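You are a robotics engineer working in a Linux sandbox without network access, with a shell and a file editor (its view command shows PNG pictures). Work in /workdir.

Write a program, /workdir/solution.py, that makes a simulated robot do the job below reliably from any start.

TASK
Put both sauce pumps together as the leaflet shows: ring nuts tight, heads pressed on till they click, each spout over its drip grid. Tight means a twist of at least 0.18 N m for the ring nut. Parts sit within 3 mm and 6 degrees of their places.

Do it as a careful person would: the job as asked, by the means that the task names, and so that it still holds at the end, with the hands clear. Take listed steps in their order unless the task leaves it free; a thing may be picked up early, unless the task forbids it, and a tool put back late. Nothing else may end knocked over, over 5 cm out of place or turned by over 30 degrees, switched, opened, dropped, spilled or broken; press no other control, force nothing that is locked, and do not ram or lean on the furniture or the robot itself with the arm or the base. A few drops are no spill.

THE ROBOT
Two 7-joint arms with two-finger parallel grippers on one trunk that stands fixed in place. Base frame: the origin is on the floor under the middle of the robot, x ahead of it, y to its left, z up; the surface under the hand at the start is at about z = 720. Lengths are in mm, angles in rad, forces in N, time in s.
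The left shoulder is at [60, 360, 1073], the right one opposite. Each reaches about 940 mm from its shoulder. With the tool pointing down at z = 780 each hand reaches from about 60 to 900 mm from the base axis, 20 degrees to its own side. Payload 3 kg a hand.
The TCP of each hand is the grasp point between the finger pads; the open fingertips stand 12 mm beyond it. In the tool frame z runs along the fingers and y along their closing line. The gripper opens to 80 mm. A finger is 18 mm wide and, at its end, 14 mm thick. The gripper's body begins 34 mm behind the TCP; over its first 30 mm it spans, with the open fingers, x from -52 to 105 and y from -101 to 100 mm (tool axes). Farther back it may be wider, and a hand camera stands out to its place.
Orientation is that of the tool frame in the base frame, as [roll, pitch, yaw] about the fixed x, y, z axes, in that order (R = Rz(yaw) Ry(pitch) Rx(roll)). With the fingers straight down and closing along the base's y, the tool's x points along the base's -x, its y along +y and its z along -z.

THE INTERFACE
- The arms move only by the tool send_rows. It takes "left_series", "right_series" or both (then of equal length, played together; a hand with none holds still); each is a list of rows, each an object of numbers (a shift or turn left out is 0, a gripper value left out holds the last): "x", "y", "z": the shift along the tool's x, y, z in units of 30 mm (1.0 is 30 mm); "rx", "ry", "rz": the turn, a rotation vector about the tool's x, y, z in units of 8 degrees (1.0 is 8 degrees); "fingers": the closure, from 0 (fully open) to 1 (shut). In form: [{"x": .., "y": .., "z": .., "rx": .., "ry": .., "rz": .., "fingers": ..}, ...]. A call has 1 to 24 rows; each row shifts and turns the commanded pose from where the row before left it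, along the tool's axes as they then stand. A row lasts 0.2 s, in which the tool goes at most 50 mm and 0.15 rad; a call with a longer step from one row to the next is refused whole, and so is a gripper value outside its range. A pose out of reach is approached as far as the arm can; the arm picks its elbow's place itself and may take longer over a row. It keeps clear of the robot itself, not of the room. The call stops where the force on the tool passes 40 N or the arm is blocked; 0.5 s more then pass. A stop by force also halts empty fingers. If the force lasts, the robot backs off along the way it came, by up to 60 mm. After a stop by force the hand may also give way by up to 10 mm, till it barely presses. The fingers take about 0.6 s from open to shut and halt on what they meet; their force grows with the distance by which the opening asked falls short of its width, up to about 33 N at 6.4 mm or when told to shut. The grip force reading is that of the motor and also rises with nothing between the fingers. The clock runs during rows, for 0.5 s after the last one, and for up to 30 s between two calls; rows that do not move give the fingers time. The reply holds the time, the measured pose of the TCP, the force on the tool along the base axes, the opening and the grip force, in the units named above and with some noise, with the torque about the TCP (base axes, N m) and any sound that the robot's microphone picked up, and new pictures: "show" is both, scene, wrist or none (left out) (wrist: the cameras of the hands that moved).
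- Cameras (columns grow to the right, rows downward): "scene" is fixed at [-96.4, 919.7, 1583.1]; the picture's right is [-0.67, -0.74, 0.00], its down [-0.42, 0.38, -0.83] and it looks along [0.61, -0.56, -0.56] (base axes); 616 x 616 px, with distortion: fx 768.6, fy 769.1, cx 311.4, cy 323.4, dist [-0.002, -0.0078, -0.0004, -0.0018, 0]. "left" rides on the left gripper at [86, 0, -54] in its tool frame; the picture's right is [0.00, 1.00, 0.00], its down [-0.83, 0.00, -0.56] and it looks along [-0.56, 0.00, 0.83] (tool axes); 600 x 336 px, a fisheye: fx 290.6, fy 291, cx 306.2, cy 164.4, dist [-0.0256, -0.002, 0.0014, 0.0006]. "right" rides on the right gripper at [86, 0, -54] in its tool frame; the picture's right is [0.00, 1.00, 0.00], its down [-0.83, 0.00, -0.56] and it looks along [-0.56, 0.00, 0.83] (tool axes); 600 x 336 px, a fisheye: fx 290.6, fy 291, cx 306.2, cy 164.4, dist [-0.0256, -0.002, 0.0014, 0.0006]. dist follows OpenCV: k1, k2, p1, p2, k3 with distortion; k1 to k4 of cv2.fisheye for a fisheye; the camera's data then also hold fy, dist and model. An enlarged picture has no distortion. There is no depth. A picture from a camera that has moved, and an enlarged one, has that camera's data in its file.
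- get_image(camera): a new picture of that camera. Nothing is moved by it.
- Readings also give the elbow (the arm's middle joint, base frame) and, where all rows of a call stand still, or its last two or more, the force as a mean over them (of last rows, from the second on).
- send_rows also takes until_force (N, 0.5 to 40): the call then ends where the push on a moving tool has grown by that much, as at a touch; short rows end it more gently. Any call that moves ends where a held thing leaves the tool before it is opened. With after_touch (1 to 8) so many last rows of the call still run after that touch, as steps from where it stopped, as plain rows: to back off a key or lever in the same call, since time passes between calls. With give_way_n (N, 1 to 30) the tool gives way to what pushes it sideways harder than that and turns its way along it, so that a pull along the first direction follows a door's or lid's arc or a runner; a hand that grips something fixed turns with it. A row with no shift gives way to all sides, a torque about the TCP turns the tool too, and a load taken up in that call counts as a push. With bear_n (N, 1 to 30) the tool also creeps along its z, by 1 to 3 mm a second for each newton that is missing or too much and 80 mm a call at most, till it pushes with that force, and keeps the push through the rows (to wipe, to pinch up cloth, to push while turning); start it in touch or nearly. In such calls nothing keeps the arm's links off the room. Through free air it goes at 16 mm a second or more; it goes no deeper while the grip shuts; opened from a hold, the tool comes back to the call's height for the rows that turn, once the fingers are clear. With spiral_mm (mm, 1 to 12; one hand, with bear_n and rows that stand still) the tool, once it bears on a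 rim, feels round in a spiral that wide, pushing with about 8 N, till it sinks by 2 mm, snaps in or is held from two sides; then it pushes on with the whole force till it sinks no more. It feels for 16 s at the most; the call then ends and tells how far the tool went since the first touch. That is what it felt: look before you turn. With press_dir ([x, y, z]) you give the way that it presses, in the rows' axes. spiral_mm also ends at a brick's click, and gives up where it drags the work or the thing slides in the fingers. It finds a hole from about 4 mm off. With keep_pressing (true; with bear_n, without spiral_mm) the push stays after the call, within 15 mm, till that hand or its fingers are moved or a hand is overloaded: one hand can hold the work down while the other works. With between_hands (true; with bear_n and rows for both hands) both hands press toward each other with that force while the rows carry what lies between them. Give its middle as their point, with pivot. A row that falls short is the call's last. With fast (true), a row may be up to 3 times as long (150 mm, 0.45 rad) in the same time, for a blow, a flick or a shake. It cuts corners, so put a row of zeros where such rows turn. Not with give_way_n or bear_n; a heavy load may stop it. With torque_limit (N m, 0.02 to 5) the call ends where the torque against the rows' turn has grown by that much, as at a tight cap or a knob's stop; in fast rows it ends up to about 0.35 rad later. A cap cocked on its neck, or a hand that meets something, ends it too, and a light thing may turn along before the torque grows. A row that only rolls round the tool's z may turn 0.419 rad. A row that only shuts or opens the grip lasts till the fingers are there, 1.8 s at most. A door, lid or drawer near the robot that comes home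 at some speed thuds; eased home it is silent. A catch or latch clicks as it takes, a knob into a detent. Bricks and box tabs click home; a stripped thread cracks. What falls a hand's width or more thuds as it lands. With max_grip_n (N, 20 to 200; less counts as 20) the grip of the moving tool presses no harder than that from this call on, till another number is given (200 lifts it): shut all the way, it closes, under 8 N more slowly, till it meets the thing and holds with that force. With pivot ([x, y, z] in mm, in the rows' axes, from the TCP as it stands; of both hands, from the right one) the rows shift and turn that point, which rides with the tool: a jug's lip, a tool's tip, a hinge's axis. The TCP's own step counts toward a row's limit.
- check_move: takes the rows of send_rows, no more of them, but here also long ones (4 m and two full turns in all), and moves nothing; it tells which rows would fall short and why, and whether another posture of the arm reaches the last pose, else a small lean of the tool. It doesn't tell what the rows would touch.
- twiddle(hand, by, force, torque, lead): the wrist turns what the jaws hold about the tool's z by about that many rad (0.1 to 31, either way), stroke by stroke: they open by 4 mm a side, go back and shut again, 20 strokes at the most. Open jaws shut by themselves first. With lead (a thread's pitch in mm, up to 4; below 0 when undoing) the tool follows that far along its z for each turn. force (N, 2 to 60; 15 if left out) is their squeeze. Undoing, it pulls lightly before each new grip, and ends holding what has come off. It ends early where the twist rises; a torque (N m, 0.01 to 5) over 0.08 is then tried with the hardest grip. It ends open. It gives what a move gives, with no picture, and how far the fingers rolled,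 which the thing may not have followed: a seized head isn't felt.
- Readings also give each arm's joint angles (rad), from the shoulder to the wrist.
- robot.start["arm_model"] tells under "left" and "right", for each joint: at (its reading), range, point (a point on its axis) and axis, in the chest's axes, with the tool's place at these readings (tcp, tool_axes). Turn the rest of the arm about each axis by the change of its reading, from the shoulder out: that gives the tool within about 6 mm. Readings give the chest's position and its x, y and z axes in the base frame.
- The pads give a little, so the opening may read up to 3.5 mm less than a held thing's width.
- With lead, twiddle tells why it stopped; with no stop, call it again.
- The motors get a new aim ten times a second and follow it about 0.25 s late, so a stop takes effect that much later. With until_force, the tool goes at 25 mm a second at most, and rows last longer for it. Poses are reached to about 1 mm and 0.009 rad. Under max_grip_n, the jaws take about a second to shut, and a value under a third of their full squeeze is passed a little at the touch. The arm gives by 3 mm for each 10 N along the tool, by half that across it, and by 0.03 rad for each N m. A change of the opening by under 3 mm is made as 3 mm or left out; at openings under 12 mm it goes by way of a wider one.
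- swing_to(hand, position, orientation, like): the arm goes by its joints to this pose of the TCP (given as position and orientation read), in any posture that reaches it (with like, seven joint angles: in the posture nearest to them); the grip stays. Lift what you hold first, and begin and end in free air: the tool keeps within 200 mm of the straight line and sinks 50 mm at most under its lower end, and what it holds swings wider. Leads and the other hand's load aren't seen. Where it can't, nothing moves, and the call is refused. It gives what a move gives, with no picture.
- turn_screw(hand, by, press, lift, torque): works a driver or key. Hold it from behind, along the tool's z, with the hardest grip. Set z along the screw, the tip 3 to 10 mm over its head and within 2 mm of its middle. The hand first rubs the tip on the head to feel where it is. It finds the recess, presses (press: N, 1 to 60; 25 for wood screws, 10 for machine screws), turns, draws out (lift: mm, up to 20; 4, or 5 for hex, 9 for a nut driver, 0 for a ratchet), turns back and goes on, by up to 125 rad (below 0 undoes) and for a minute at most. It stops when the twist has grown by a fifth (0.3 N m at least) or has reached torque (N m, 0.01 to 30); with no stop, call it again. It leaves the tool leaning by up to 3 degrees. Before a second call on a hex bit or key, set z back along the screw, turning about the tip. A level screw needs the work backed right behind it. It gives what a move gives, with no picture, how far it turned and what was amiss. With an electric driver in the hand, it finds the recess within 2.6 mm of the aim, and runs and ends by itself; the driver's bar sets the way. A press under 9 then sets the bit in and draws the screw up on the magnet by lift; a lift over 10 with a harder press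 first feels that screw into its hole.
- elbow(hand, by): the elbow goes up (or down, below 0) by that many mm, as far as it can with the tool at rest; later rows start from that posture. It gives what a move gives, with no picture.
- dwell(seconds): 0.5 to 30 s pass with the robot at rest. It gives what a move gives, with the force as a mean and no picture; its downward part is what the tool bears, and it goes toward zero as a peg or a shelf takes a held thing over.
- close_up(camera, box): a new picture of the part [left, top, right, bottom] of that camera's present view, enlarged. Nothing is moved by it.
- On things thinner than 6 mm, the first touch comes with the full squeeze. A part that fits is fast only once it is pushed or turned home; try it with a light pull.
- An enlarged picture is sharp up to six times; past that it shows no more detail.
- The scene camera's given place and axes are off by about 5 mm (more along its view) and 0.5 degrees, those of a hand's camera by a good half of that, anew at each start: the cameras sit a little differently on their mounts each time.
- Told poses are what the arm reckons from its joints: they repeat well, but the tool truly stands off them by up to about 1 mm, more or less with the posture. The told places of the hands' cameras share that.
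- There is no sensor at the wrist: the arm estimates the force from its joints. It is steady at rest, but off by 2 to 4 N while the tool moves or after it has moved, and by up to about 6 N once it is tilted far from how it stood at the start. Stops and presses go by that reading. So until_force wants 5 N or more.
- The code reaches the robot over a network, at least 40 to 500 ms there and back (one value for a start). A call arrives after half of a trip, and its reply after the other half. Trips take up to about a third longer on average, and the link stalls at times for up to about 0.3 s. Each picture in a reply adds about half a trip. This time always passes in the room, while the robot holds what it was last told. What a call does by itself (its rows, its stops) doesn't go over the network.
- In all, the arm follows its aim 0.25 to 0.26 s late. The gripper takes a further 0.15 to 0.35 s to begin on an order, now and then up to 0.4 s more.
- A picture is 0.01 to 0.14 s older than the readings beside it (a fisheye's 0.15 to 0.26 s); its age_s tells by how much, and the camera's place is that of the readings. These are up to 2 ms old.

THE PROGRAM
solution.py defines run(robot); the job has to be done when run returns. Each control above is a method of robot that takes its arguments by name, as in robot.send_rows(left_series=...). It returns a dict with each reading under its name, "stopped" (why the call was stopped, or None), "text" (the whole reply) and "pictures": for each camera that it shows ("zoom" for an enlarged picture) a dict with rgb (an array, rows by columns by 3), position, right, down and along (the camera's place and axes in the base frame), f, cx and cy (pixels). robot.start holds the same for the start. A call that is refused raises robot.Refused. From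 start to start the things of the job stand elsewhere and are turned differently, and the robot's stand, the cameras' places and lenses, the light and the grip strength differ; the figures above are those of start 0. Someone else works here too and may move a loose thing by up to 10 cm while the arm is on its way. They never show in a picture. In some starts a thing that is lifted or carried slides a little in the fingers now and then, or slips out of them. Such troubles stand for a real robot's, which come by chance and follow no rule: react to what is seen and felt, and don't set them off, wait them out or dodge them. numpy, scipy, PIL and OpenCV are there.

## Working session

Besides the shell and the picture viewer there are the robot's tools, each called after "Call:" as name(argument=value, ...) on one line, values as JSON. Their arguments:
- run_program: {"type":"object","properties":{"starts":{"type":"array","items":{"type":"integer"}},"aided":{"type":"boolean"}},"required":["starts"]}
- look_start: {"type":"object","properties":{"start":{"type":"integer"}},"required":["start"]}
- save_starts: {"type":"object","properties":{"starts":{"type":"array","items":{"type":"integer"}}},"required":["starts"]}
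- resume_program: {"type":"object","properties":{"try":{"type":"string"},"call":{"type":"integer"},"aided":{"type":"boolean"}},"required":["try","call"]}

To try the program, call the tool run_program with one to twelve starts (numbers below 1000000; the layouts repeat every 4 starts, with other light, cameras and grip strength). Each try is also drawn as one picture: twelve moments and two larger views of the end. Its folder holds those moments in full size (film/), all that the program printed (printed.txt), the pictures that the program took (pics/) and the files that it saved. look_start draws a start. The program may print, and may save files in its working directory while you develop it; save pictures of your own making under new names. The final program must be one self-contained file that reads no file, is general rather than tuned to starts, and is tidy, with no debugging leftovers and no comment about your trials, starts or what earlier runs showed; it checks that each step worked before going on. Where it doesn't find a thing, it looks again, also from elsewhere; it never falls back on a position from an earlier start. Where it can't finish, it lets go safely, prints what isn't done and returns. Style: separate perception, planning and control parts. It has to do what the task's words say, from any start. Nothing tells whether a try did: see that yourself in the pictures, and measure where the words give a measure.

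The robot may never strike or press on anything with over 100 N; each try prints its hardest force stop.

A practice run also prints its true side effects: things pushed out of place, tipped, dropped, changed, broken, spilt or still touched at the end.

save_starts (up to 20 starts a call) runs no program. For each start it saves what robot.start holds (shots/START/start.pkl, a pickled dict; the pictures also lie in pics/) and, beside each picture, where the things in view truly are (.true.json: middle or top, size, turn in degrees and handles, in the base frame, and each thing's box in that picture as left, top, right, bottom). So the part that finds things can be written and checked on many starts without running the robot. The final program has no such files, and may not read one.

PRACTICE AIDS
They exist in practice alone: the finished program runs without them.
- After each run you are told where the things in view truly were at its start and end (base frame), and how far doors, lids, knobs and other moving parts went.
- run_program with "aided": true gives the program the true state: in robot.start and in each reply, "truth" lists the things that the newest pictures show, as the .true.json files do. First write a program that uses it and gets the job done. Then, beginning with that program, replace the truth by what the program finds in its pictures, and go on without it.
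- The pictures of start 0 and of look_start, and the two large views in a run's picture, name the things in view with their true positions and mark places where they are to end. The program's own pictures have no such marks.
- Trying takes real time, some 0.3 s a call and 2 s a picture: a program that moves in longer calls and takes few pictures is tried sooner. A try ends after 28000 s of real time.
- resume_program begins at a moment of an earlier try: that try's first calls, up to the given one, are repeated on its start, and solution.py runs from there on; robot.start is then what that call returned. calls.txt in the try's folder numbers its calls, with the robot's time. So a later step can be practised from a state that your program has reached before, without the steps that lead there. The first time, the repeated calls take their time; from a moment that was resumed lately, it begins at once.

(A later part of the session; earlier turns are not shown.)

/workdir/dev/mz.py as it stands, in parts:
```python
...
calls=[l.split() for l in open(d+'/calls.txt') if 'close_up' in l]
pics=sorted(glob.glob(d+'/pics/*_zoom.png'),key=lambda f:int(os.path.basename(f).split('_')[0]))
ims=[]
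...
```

View /workdir/dev/m.png

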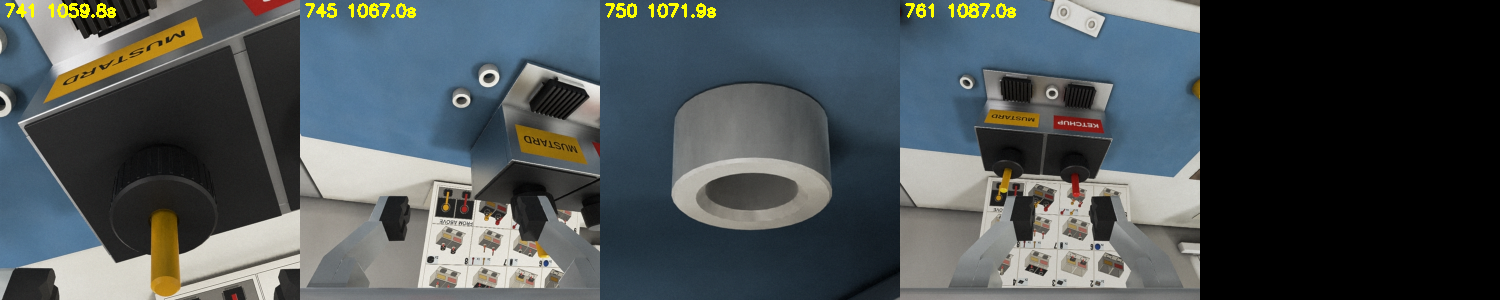

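Call:
run_program(starts=[81,83,84,85,86,87,88,89])

```text
start 81: the program ran to its end; ended at 1334 s after 1001 calls; force stops 0; side effects: none; picture: runs/047_start81/film.png
truly, at the start (base frame, mm): sauce station middle [790.0, 208.0, 769.0], turned -94.0 degrees; drip grid middle [637.0, 274.0, 730.0], turned -101.0 degrees; pump lid middle [845.0, 405.0, 738.0], turned -87.0 degrees; pump barrel middle [945.0, 540.0, 766.0], turned -116.0 degrees; valve ball middle [586.0, 194.0, 738.0], turned -70.0 degrees; spring middle [789.0, -148.0, 748.0], turned -104.0 degrees; plunger middle [707.0, 564.0, 762.0], turned -64.0 degrees; portion collar middle [741.0, 28.0, 729.0], turned -104.0 degrees; drip grid middle [607.0, 67.0, 730.0], turned -87.0 degrees; pump lid middle [844.0, -31.0, 738.0], turned -72.0 degrees; pump barrel middle [868.0, -183.0, 769.0], turned -94.0 degrees; valve ball middle [602.0, 152.0, 738.0], turned -70.0 degrees; spring middle [703.0, -140.0, 748.0], turned -72.0 degrees; plunger middle [815.0, 535.0, 762.0], turned -101.0 degrees; portion collar middle [662.0, 57.0, 729.0], turned -104.0 degrees; ring nut middle [741.0, 411.0, 736.0], turned -81.0 degrees
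truly, at the end (base frame, mm): sauce station middle [790.0, 208.0, 769.0], turned -94.0 degrees; drip grid middle [729.0, 154.0, 738.0], turned -94.0 degrees; pump lid middle [823.0, 265.0, 823.0], turned -4.0 degrees; pump barrel middle [815.0, 148.0, 805.0], turned -130.0 degrees; valve ball middle [815.0, 148.0, 769.0], turned 28.0 degrees; spring middle [816.0, 148.0, 791.0], turned -73.0 degrees; plunger middle [822.0, 264.0, 856.0], turned -118.0 degrees; portion collar middle [814.0, 149.0, 861.0], turned -178.0 degrees; drip grid middle [735.0, 270.0, 738.0], turned -93.0 degrees; pump lid middle [815.0, 149.0, 823.0], turned -4.0 degrees; pump barrel middle [823.0, 264.0, 805.0], turned -40.0 degrees; valve ball middle [823.0, 264.0, 769.0], turned -44.0 degrees; spring middle [823.0, 264.0, 791.0], turned -52.0 degrees; plunger middle [815.0, 149.0, 856.0], turned 43.0 degrees; portion collar middle [822.0, 265.0, 861.0], turned -136.0 degrees; ring nut middle [823.0, 265.0, 842.0], turned 111.0 degrees
lid of the yellow pump: the lid is not where it was
ring nut of the yellow pump: the ring nut slipped out of the fingers
head of the red pump: the red head slipped out of the fingers
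Both pumps are put together.

start 83: the program ran to its end; ended at 1361 s after 938 calls; force stops 0; side effects: none; picture: runs/047_start83/film.png
truly, at the start (base frame, mm): sauce station middle [816.0, 198.0, 769.0], turned -96.0 degrees; drip grid middle [641.0, 326.0, 730.0], turned -64.0 degrees; pump lid middle [881.0, 426.0, 738.0], turned -99.0 degrees; pump barrel middle [886.0, 535.0, 769.0], turned -103.0 degrees; valve ball middle [632.0, 204.0, 738.0], turned -110.0 degrees; spring middle [796.0, -148.0, 748.0], turned -65.0 degrees; plunger middle [734.0, 559.0, 762.0], turned -104.0 degrees; portion collar middle [740.0, -3.0, 729.0], turned -105.0 degrees; drip grid middle [611.0, 75.0, 730.0], turned -83.0 degrees; pump lid middle [871.0, -20.0, 738.0], turned -102.0 degrees; pump barrel middle [858.0, -142.0, 769.0], turned -61.0 degrees; valve ball middle [617.0, 163.0, 738.0], turned -110.0 degrees; spring middle [751.0, -177.0, 748.0], turned -85.0 degrees; plunger middle [802.0, 573.0, 762.0], turned -89.0 degrees; portion collar middle [673.0, 108.0, 729.0], turned -89.0 degrees; ring nut middle [764.0, 422.0, 736.0], turned -58.0 degrees
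truly, at the end (base frame, mm): sauce station middle [816.0, 198.0, 769.0], turned -96.0 degrees; drip grid middle [754.0, 147.0, 738.0], turned -96.0 degrees; pump lid middle [851.0, 253.0, 823.0], turned 173.0 degrees; pump barrel middle [840.0, 137.0, 805.0], turned -119.0 degrees; valve ball middle [850.0, 253.0, 769.0], turned 141.0 degrees; spring middle [841.0, 138.0, 791.0], turned -62.0 degrees; plunger middle [850.0, 253.0, 856.0], turned -40.0 degrees; portion collar middle [839.0, 138.0, 861.0], turned -150.0 degrees; drip grid middle [764.0, 262.0, 738.0], turned -96.0 degrees; pump lid middle [840.0, 138.0, 823.0], turned 174.0 degrees; pump barrel middle [850.0, 253.0, 805.0], turned -13.0 degrees; valve ball middle [840.0, 137.0, 769.0], turned 87.0 degrees; spring middle [850.0, 252.0, 791.0], turned -53.0 degrees; plunger middle [839.0, 138.0, 856.0], turned -170.0 degrees; portion collar middle [850.0, 253.0, 861.0], turned -103.0 degrees; ring nut middle [840.0, 138.0, 842.0], turned 133.0 degrees
head of the yellow pump: the yellow head slipped out of the fingers
Both pumps are put together.

start 84: the program ran to its end; ended at 1258 s after 851 calls; force stops 0; side effects: none; picture: runs/047_start84/film.png
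truly, at the start (base frame, mm): sauce station middle [767.0, 184.0, 769.0], turned -87.0 degrees; drip grid middle [618.0, 369.0, 730.0], turned -89.0 degrees; pump lid middle [864.0, 407.0, 738.0], turned -76.0 degrees; pump barrel middle [858.0, 547.0, 769.0], turned -106.0 degrees; valve ball middle [590.0, 227.0, 738.0], turned -100.0 degrees; spring middle [775.0, -67.0, 748.0], turned -104.0 degrees; plunger middle [733.0, 469.0, 762.0], turned -91.0 degrees; portion collar middle [755.0, 16.0, 729.0], turned -83.0 degrees; drip grid middle [617.0, 45.0, 730.0], turned -71.0 degrees; pump lid middle [866.0, -31.0, 738.0], turned -95.0 degrees; pump barrel middle [853.0, -172.0, 769.0], turned -101.0 degrees; valve ball middle [582.0, 184.0, 738.0], turned -100.0 degrees; spring middle [711.0, -128.0, 748.0], turned -108.0 degrees; plunger middle [796.0, 568.0, 762.0], turned -99.0 degrees; portion collar middle [715.0, 33.0, 729.0], turned -85.0 degrees; ring nut middle [714.0, 388.0, 736.0], turned -116.0 degrees
truly, at the end (base frame, mm): sauce station middle [767.0, 184.0, 769.0], turned -87.0 degrees; drip grid middle [713.0, 122.0, 738.0], turned -87.0 degrees; pump lid middle [793.0, 243.0, 823.0], turned -87.0 degrees; pump barrel middle [799.0, 127.0, 805.0], turned -155.0 degrees; valve ball middle [799.0, 127.0, 769.0], turned 125.0 degrees; spring middle [799.0, 128.0, 791.0], turned -156.0 degrees; plunger middle [793.0, 243.0, 856.0], turned 34.0 degrees; portion collar middle [793.0, 243.0, 861.0], turned -129.0 degrees; drip grid middle [705.0, 239.0, 738.0], turned -87.0 degrees; pump lid middle [799.0, 128.0, 823.0], turned -87.0 degrees; pump barrel middle [793.0, 243.0, 805.0], turned -54.0 degrees; valve ball middle [793.0, 243.0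, 769.0], turned 176.0 degrees; spring middle [794.0, 242.0, 791.0], turned -92.0 degrees; plunger middle [799.0, 128.0, 855.0], turned 65.0 degrees; portion collar middle [799.0, 128.0, 861.0], turned -113.0 degrees; ring nut middle [793.0, 243.0, 842.0], turned 63.0 degrees
Both pumps are put together.

start 85: the program ran to its end; ended at 1395 s after 967 calls; force stops 0; side effects: none; picture: runs/047_start85/film.png
truly, at the start (base frame, mm): sauce station middle [790.0, 208.0, 769.0], turned -94.0 degrees; drip grid middle [637.0, 274.0, 730.0], turned -101.0 degrees; pump lid middle [845.0, 405.0, 738.0], turned -87.0 degrees; pump barrel middle [945.0, 540.0, 766.0], turned -116.0 degrees; valve ball middle [586.0, 194.0, 738.0], turned -70.0 degrees; spring middle [789.0, -148.0, 748.0], turned -104.0 degrees; plunger middle [707.0, 564.0, 762.0], turned -64.0 degrees; portion collar middle [741.0, 28.0, 729.0], turned -104.0 degrees; drip grid middle [607.0, 67.0, 730.0], turned -87.0 degrees; pump lid middle [844.0, -31.0, 738.0], turned -72.0 degrees; pump barrel middle [868.0, -183.0, 769.0], turned -94.0 degrees; valve ball middle [602.0, 152.0, 738.0], turned -70.0 degrees; spring middle [703.0, -140.0, 748.0], turned -72.0 degrees; plunger middle [815.0, 535.0, 762.0], turned -101.0 degrees; portion collar middle [662.0, 57.0, 729.0], turned -104.0 degrees; ring nut middle [741.0, 411.0, 736.0], turned -81.0 degrees
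truly, at the end (base frame, mm): sauce station middle [790.0, 208.0, 769.0], turned -94.0 degrees; drip grid middle [729.0, 155.0, 738.0], turned -94.0 degrees; pump lid middle [823.0, 264.0, 823.0], turned -5.0 degrees; pump barrel middle [815.0, 149.0, 805.0], turned -117.0 degrees; valve ball middle [815.0, 149.0, 769.0], turned -30.0 degrees; spring middle [815.0, 149.0, 791.0], turned -103.0 degrees; plunger middle [822.0, 264.0, 856.0], turned -173.0 degrees; portion collar middle [815.0, 149.0, 861.0], turned -166.0 degrees; drip grid middle [735.0, 270.0, 738.0], turned -94.0 degrees; pump lid middle [815.0, 149.0, 823.0], turned -95.0 degrees; pump barrel middle [823.0, 264.0, 805.0], turned -39.0 degrees; valve ball middle [823.0, 264.0, 769.0], turned -132.0 degrees; spring middle [823.0, 263.0, 791.0], turned -43.0 degrees; plunger middle [815.0, 149.0, 856.0], turned 2.0 degrees; portion collar middle [822.0, 265.0, 861.0], turned -137.0 degrees; ring nut middle [823.0, 264.0, 842.0], turned 26.0 degrees
Both pumps are put together.

start 86: the program ran to its end; ended at 1682 s after 941 calls; force stops 0; side effects: none; picture: runs/047_start86/film.png
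truly, at the start (base frame, mm): sauce station middle [820.0, 188.0, 769.0], turned -104.0 degrees; drip grid middle [598.0, 346.0, 730.0], turned -91.0 degrees; pump lid middle [890.0, 416.0, 738.0], turned -94.0 degrees; pump barrel middle [875.0, 562.0, 769.0], turned -89.0 degrees; valve ball middle [588.0, 192.0, 738.0], turned -56.0 degrees; spring middle [779.0, -140.0, 748.0], turned -113.0 degrees; plunger middle [785.0, 425.0, 762.0], turned -121.0 degrees; portion collar middle [779.0, 5.0, 729.0], turned -111.0 degrees; drip grid middle [620.0, 86.0, 730.0], turned -89.0 degrees; pump lid middle [879.0, -42.0, 738.0], turned -94.0 degrees; pump barrel middle [888.0, -143.0, 769.0], turned -125.0 degrees; valve ball middle [613.0, 155.0, 738.0], turned -56.0 degrees; spring middle [779.0, -188.0, 748.0], turned -98.0 degrees; plunger middle [746.0, 534.0, 762.0], turned -57.0 degrees; portion collar middle [731.0, 16.0, 729.0], turned -74.0 degrees; ring nut middle [700.0, 368.0, 736.0], turned -88.0 degrees
truly, at the end (base frame, mm): sauce station middle [820.0, 188.0, 769.0], turned -104.0 degrees; drip grid middle [749.0, 146.0, 738.0], turned -105.0 degrees; pump lid middle [862.0, 237.0, 823.0], turned -104.0 degrees; pump barrel middle [834.0, 123.0, 805.0], turned -106.0 degrees; valve ball middle [834.0, 123.0, 769.0], turned -168.0 degrees; spring middle [835.0, 122.0, 791.0], turned -134.0 degrees; plunger middle [861.0, 237.0, 856.0], turned -135.0 degrees; portion collar middle [834.0, 123.0, 861.0], turned -133.0 degrees; drip grid middle [779.0, 258.0, 738.0], turned -105.0 degrees; pump lid middle [834.0, 123.0, 823.0], turned 76.0 degrees; pump barrel middle [862.0, 238.0, 805.0], turned -85.0 degrees; valve ball middle [862.0, 238.0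, 769.0], turned 98.0 degrees; spring middle [863.0, 238.0, 791.0], turned -164.0 degrees; plunger middle [834.0, 123.0, 856.0], turned -103.0 degrees; portion collar middle [861.0, 238.0, 861.0], turned -108.0 degrees; ring nut middle [862.0, 237.0, 842.0], turned 39.0 degrees
Both pumps are put together.

start 87: the program ran to its end; ended at 1301 s after 948 calls; force stops 0; side effects: none; picture: runs/047_start87/film.png
truly, at the start (base frame, mm): sauce station middle [816.0, 198.0, 769.0], turned -96.0 degrees; drip grid middle [641.0, 326.0, 730.0], turned -64.0 degrees; pump lid middle [881.0, 426.0, 738.0], turned -99.0 degrees; pump barrel middle [886.0, 535.0, 769.0], turned -103.0 degrees; valve ball middle [632.0, 204.0, 738.0], turned -110.0 degrees; spring middle [796.0, -148.0, 748.0], turned -65.0 degrees; plunger middle [734.0, 559.0, 762.0], turned -104.0 degrees; portion collar middle [740.0, -3.0, 729.0], turned -105.0 degrees; drip grid middle [611.0, 75.0, 730.0], turned -83.0 degrees; pump lid middle [871.0, -20.0, 738.0], turned -102.0 degrees; pump barrel middle [858.0, -142.0, 769.0], turned -61.0 degrees; valve ball middle [617.0, 163.0, 738.0], turned -110.0 degrees; spring middle [751.0, -177.0, 748.0], turned -85.0 degrees; plunger middle [802.0, 573.0, 762.0], turned -89.0 degrees; portion collar middle [673.0, 108.0, 729.0], turned -89.0 degrees; ring nut middle [764.0, 422.0, 736.0], turned -58.0 degrees
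truly, at the end (base frame, mm): sauce station middle [816.0, 198.0, 769.0], turned -96.0 degrees; drip grid middle [752.0, 147.0, 738.0], turned -96.0 degrees; pump lid middle [850.0, 253.0, 823.0], turned 174.0 degrees; pump barrel middle [839.0, 138.0, 805.0], turned -121.0 degrees; valve ball middle [850.0, 254.0, 769.0], turned -141.0 degrees; spring middle [839.0, 138.0, 791.0], turned -68.0 degrees; plunger middle [850.0, 253.0, 856.0], turned -147.0 degrees; portion collar middle [838.0, 138.0, 861.0], turned -150.0 degrees; drip grid middle [764.0, 262.0, 738.0], turned -96.0 degrees; pump lid middle [839.0, 138.0, 823.0], turned -96.0 degrees; pump barrel middle [850.0, 254.0, 805.0], turned -24.0 degrees; valve ball middle [839.0, 138.0, 769.0], turned -101.0 degrees; spring middle [850.0, 253.0, 791.0], turned -83.0 degrees; plunger middle [839.0, 138.0, 856.0], turned 83.0 degrees; portion collar middle [850.0, 253.0, 861.0], turned -103.0 degrees; ring nut middle [839.0, 138.0, 842.0], turned 136.0 degrees
lid of the yellow pump: the lid is not where it was
Both pumps are put together.

start 88: the program ran to its end; ended at 1176 s after 875 calls; force stops 0; side effects: none; picture: runs/047_start88/film.png
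truly, at the start (base frame, mm): sauce station middle [767.0, 184.0, 769.0], turned -87.0 degrees; drip grid middle [618.0, 369.0, 730.0], turned -89.0 degrees; pump lid middle [864.0, 407.0, 738.0], turned -76.0 degrees; pump barrel middle [858.0, 547.0, 769.0], turned -106.0 degrees; valve ball middle [590.0, 227.0, 738.0], turned -100.0 degrees; spring middle [775.0, -67.0, 748.0], turned -104.0 degrees; plunger middle [733.0, 469.0, 762.0], turned -91.0 degrees; portion collar middle [755.0, 16.0, 729.0], turned -83.0 degrees; drip grid middle [617.0, 45.0, 730.0], turned -71.0 degrees; pump lid middle [866.0, -31.0, 738.0], turned -95.0 degrees; pump barrel middle [853.0, -172.0, 769.0], turned -101.0 degrees; valve ball middle [582.0, 184.0, 738.0], turned -100.0 degrees; spring middle [711.0, -128.0, 748.0], turned -108.0 degrees; plunger middle [796.0, 568.0, 762.0], turned -99.0 degrees; portion collar middle [715.0, 33.0, 729.0], turned -85.0 degrees; ring nut middle [714.0, 388.0, 736.0], turned -116.0 degrees
truly, at the end (base frame, mm): sauce station middle [767.0, 184.0, 769.0], turned -87.0 degrees; drip grid middle [711.0, 123.0, 738.0], turned -87.0 degrees; pump lid middle [793.0, 243.0, 823.0], turned -88.0 degrees; pump barrel middle [799.0, 128.0, 805.0], turned -146.0 degrees; valve ball middle [799.0, 128.0, 769.0], turned -166.0 degrees; spring middle [798.0, 128.0, 791.0], turned -123.0 degrees; plunger middle [793.0, 244.0, 856.0], turned -151.0 degrees; portion collar middle [793.0, 243.0, 861.0], turned -130.0 degrees; drip grid middle [706.0, 239.0, 738.0], turned -88.0 degrees; pump lid middle [799.0, 128.0, 823.0], turned -88.0 degrees; pump barrel middle [793.0, 244.0, 805.0], turned -51.0 degrees; valve ball middle [793.0, 244.0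, 769.0], turned -137.0 degrees; spring middle [794.0, 243.0, 791.0], turned -112.0 degrees; plunger middle [799.0, 128.0, 855.0], turned -85.0 degrees; portion collar middle [799.0, 128.0, 861.0], turned -111.0 degrees; ring nut middle [793.0, 243.0, 842.0], turned -6.0 degrees
lid of the yellow pump: the lid slipped out of the fingers
Both pumps are put together.

start 89: the program ran to its end; ended at 1233 s after 945 calls; force stops 0; side effects: none; picture: runs/047_start89/film.png
truly, at the start (base frame, mm): sauce station middle [790.0, 208.0, 769.0], turned -94.0 degrees; drip grid middle [637.0, 274.0, 730.0], turned -101.0 degrees; pump lid middle [845.0, 405.0, 738.0], turned -87.0 degrees; pump barrel middle [945.0, 540.0, 766.0], turned -116.0 degrees; valve ball middle [586.0, 194.0, 738.0], turned -70.0 degrees; spring middle [789.0, -148.0, 748.0], turned -104.0 degrees; plunger middle [707.0, 564.0, 762.0], turned -64.0 degrees; portion collar middle [741.0, 28.0, 729.0], turned -104.0 degrees; drip grid middle [607.0, 67.0, 730.0], turned -87.0 degrees; pump lid middle [844.0, -31.0, 738.0], turned -72.0 degrees; pump barrel middle [868.0, -183.0, 769.0], turned -94.0 degrees; valve ball middle [602.0, 152.0, 738.0], turned -70.0 degrees; spring middle [703.0, -140.0, 748.0], turned -72.0 degrees; plunger middle [815.0, 535.0, 762.0], turned -101.0 degrees; portion collar middle [662.0, 57.0, 729.0], turned -104.0 degrees; ring nut middle [741.0, 411.0, 736.0], turned -81.0 degrees
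truly, at the end (base frame, mm): sauce station middle [790.0, 209.0, 769.0], turned -94.0 degrees; drip grid middle [728.0, 155.0, 738.0], turned -94.0 degrees; pump lid middle [823.0, 265.0, 823.0], turned -4.0 degrees; pump barrel middle [815.0, 150.0, 805.0], turned -119.0 degrees; valve ball middle [815.0, 150.0, 769.0], turned 11.0 degrees; spring middle [816.0, 150.0, 791.0], turned -67.0 degrees; plunger middle [822.0, 265.0, 856.0], turned -43.0 degrees; portion collar middle [815.0, 149.0, 861.0], turned -168.0 degrees; drip grid middle [736.0, 270.0, 738.0], turned -93.0 degrees; pump lid middle [815.0, 149.0, 823.0], turned -94.0 degrees; pump barrel middle [823.0, 265.0, 805.0], turned -38.0 degrees; valve ball middle [823.0, 265.0, 769.0], turned -94.0 degrees; spring middle [823.0, 265.0, 791.0], turned -68.0 degrees; plunger middle [815.0, 149.0, 856.0], turned -41.0 degrees; portion collar middle [822.0, 265.0, 861.0], turned -139.0 degrees; ring nut middle [823.0, 265.0, 842.0], turned 110.0 degrees
Both pumps are put together.
```

```bash
cd /workdir; cmp solution.py runs/047_start89/solution.py && echo same-as-tried; python3 dev/ends.py 047; cat dev/ends.py; ls runs/047_start86/film
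```

```text
same-as-tried
# ends.py RUN : the stations at the end of each try of a run
import sys,glob,cv2,numpy as np
ims=[]
for d in sorted(glob.glob(f'/workdir/runs/{sys.argv[1]}_*')):
    im=cv2.imread(sorted(glob.glob(d+'/film/*.png'))[-1]); h=cv2.cvtColor(im,cv2.COLOR_BGR2HSV).astype(int)
    y=(h[...,0]>18)&(h[...,0]<32)&(h[...,1]>150)&(h[...,2]>110); y=cv2.GaussianBlur(y.astype(np.float32),(0,0),25); y[500:]=0
    r,c=np.unravel_index(y.argmax(),y.shape); r=int(np.clip(r,100,516)); c=int(np.clip(c,100,516))
    t=cv2.resize(im[r-100:r+100,c-100:c+100],(330,330),interpolation=cv2.INTER_CUBIC); cv2.putText(t,d.split('_')[-1],(4,18),0,.6,(0,255,0),2); ims.append(t)
ims+=[ims[0]*0]*(-len(ims)%4)
cv2.imwrite('/workdir/dev/m.png',np.vstack([np.hstack(ims[i:i+4]) for i in range(0,len(ims),4)]))
00_0s.png
01_48s.png
02_103s.png
03_171s.png
04_277s.png
05_425s.png
06_585s.png
07_803s.png
08_988s.png
09_1223s.png
10_1428s.png
11_1682s.png
```

View /workdir/dev/m.png

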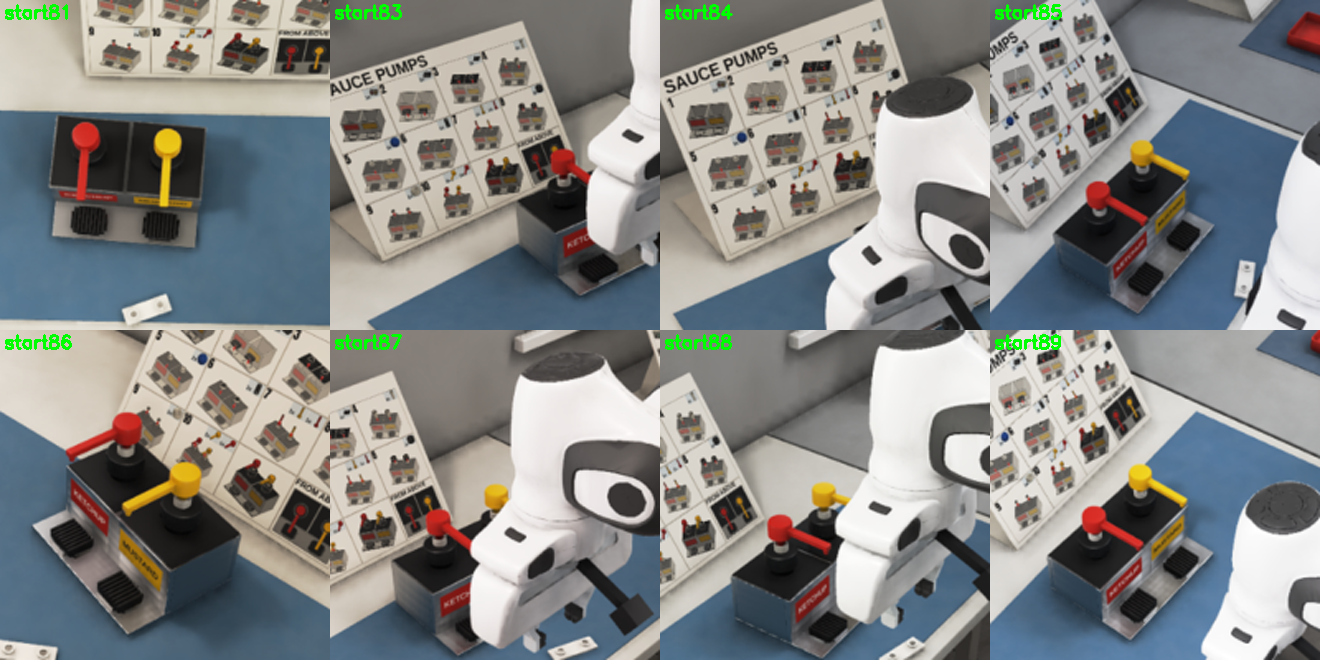

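```bash
cd /workdir; cat > dev/last.py <<'E'
# last.py RUN : last hand-camera picture of each try
import sys,glob,os,cv2,numpy as np
ims=[]
for d in sorted(glob.glob(f'/workdir/runs/{sys.argv[1]}_*')):
    f=sorted(glob.glob(d+'/pics/*_zoom.png'),key=lambda f:int(os.path.basename(f).split('_')[0]))[-1]
    t=cv2.resize(cv2.imread(f),(330,330),interpolation=cv2.INTER_AREA); cv2.putText(t,d.split('_')[-1],(4,18),0,.6,(0,255,0),2); ims.append(t)
ims+=[ims[0]*0]*(-len(ims)%4)
cv2.imwrite('/workdir/dev/m.png',np.vstack([np.hstack(ims[i:i+4]) for i in range(0,len(ims),4)]))
E
python3 dev/last.py 047; python3 -c "
import cv2; print(cv2.imread('/workdir/runs/047_start84/film.png').shape)"
```

```text
(1000, 1280, 3)
```

View /workdir/dev/m.png

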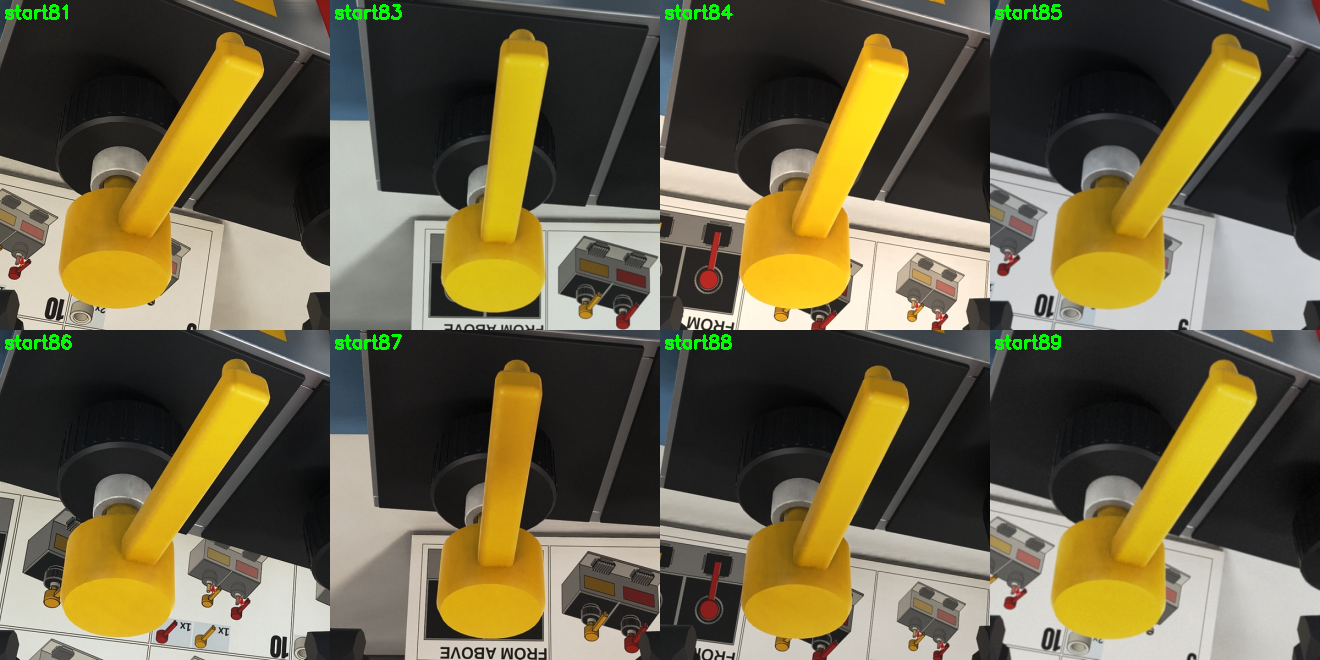

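View /workdir/runs/047_start84/film.png

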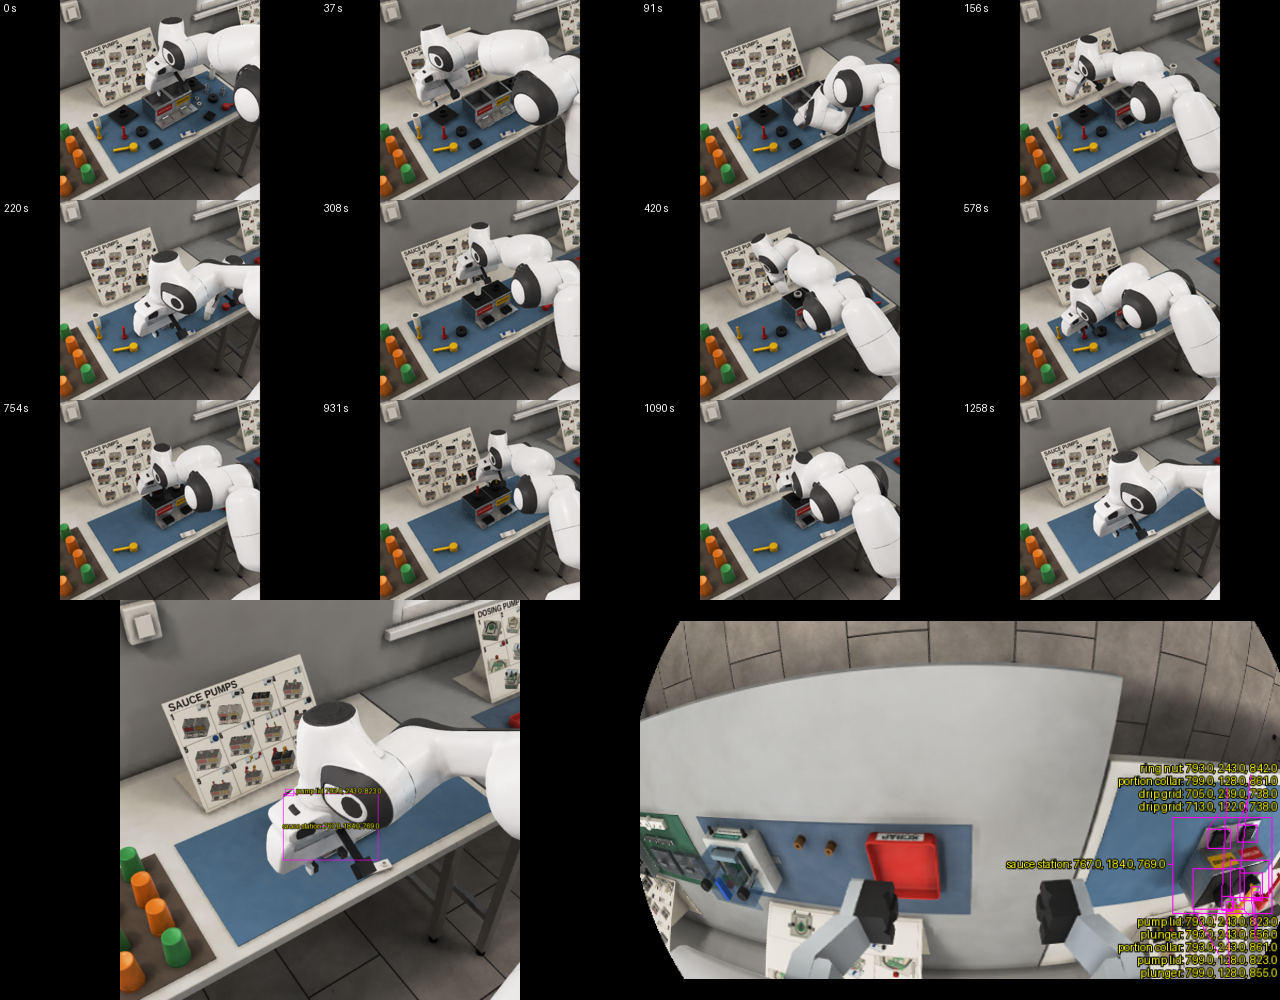

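```bash
cd /workdir; python3 - <<'E'
import glob,os,cv2,numpy as np
ims=[]
for d in sorted(glob.glob('/workdir/runs/047_*')):
    for f in sorted(glob.glob(d+'/pics/*_zoom.png'),key=lambda f:-int(os.path.basename(f).split('_')[0])):
        im=cv2.imread(f); b,g,r=im.astype(int).transpose(2,0,1)
        if ((r>2*g)&(r>2*b)&(r>80)).mean()>0.08: break
    t=cv2.resize(im,(330,330),interpolation=cv2.INTER_AREA); cv2.putText(t,d.split('_')[-1],(4,18),0,.6,(0,255,0),2); ims.append(t)
cv2.imwrite('/workdir/dev/m.png',np.vstack([np.hstack(ims[i:i+4]) for i in range(0,8,4)]))
# reported end places of run 047 against the station's seats
R={81:((790,208,-94),[(729,154),(735,270)],[(823,265),(815,148),(816,148),(822,264),(814,149),(815,149),(823,264),(822,265)]),
83:((816,198,-96),[(754,147),(764,262)],[(851,253),(840,137),(850,253),(841,138),(839,138),(840,138),(850,252)]),
84:((767,184,-87),[(713,122),(705,239)],[(793,243),(799,127),(799,128),(794,242)]),
85:((790,208,-94),[(729,155),(735,270)],[(823,264),(815,149),(822,264),(823,263),(822,265)]),
86:((820,188,-104),[(749,146),(779,258)],[(862,237),(834,123),(835,122),(861,237),(862,238),(863,238),(861,238)]),
87:((816,198,-96),[(752,147),(764,262)],[(850,253),(839,138),(850,254),(838,138)]),
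88:((767,184,-87),[(711,123),(706,239)],[(793,243),(799,128),(798,128),(793,244),(794,243)]),
89:((790,209,-94),[(728,155),(736,270)],[(823,265),(815,150),(816,150),(822,265),(815,149)])}
for s,((x,y,t),G,W) in R.items():
    a=np.radians(t+90); M=np.array([[np.cos(a),-np.sin(a)],[np.sin(a),np.cos(a)]])
    e=lambda P,X:max(np.hypot(q[0]-X,abs(q[1])-58) for q in (np.array(P)-[x,y])@M)
    print(s,'grids %.1f mm, pump parts %.1f mm'%(e(G,-58),e(W,29)))
E
grep -nE '#dev|#final|note\(|checkpoint|open\(.*["'"'"']|pickle|truth|import os' solution.py | head; awk 'length>120' solution.py | wc -l; python3 -m pyflakes solution.py 2>&1 | head -3; grep -n '^import\|^from' solution.py
```

```text
81 grids 1.2 mm, pump parts 1.5 mm
83 grids 1.9 mm, pump parts 2.3 mm
84 grids 1.4 mm, pump parts 1.8 mm
85 grids 1.2 mm, pump parts 1.5 mm
86 grids 1.3 mm, pump parts 2.9 mm
87 grids 0.7 mm, pump parts 1.6 mm
88 grids 1.1 mm, pump parts 1.2 mm
89 grids 0.9 mm, pump parts 1.4 mm
0
python3.13: No module named pyflakes
10:import functools
11:import itertools
12:import math
13:from collections import namedtuple
14:from dataclasses import dataclass
16:import cv2
17:import numpy as np
18:from scipy import ndimage
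19:from scipy.spatial.transform import Rotation
```

View /workdir/dev/m.png

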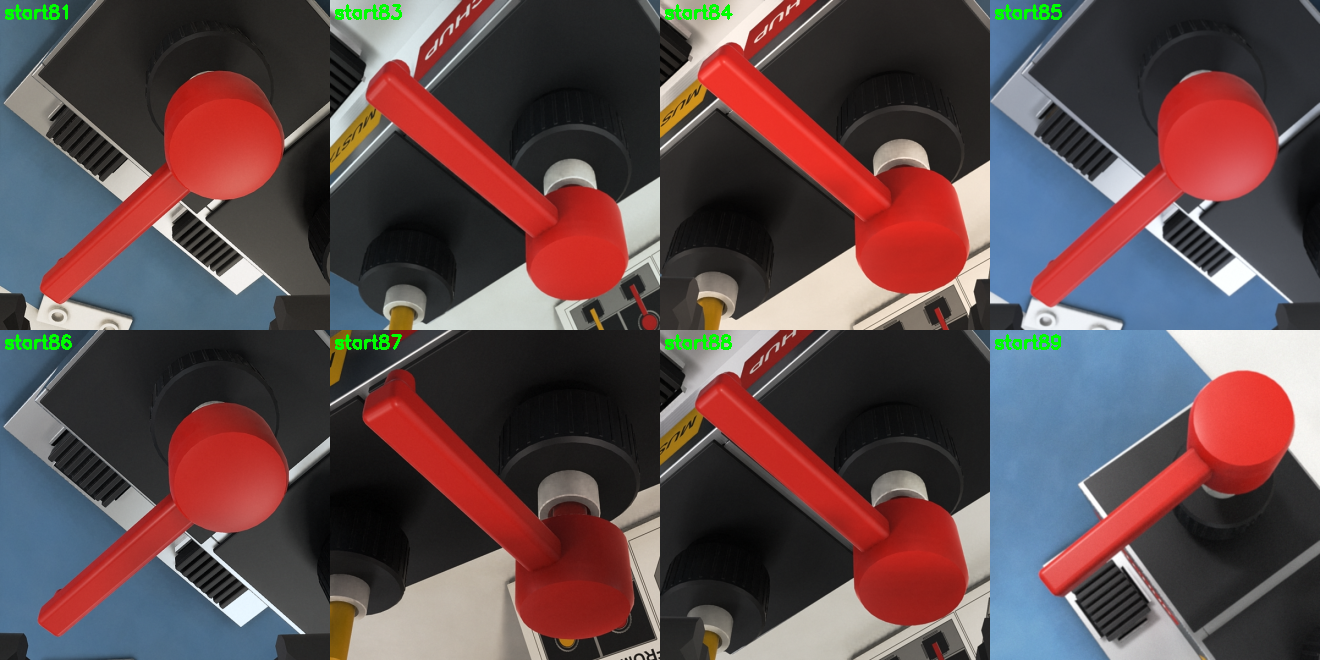

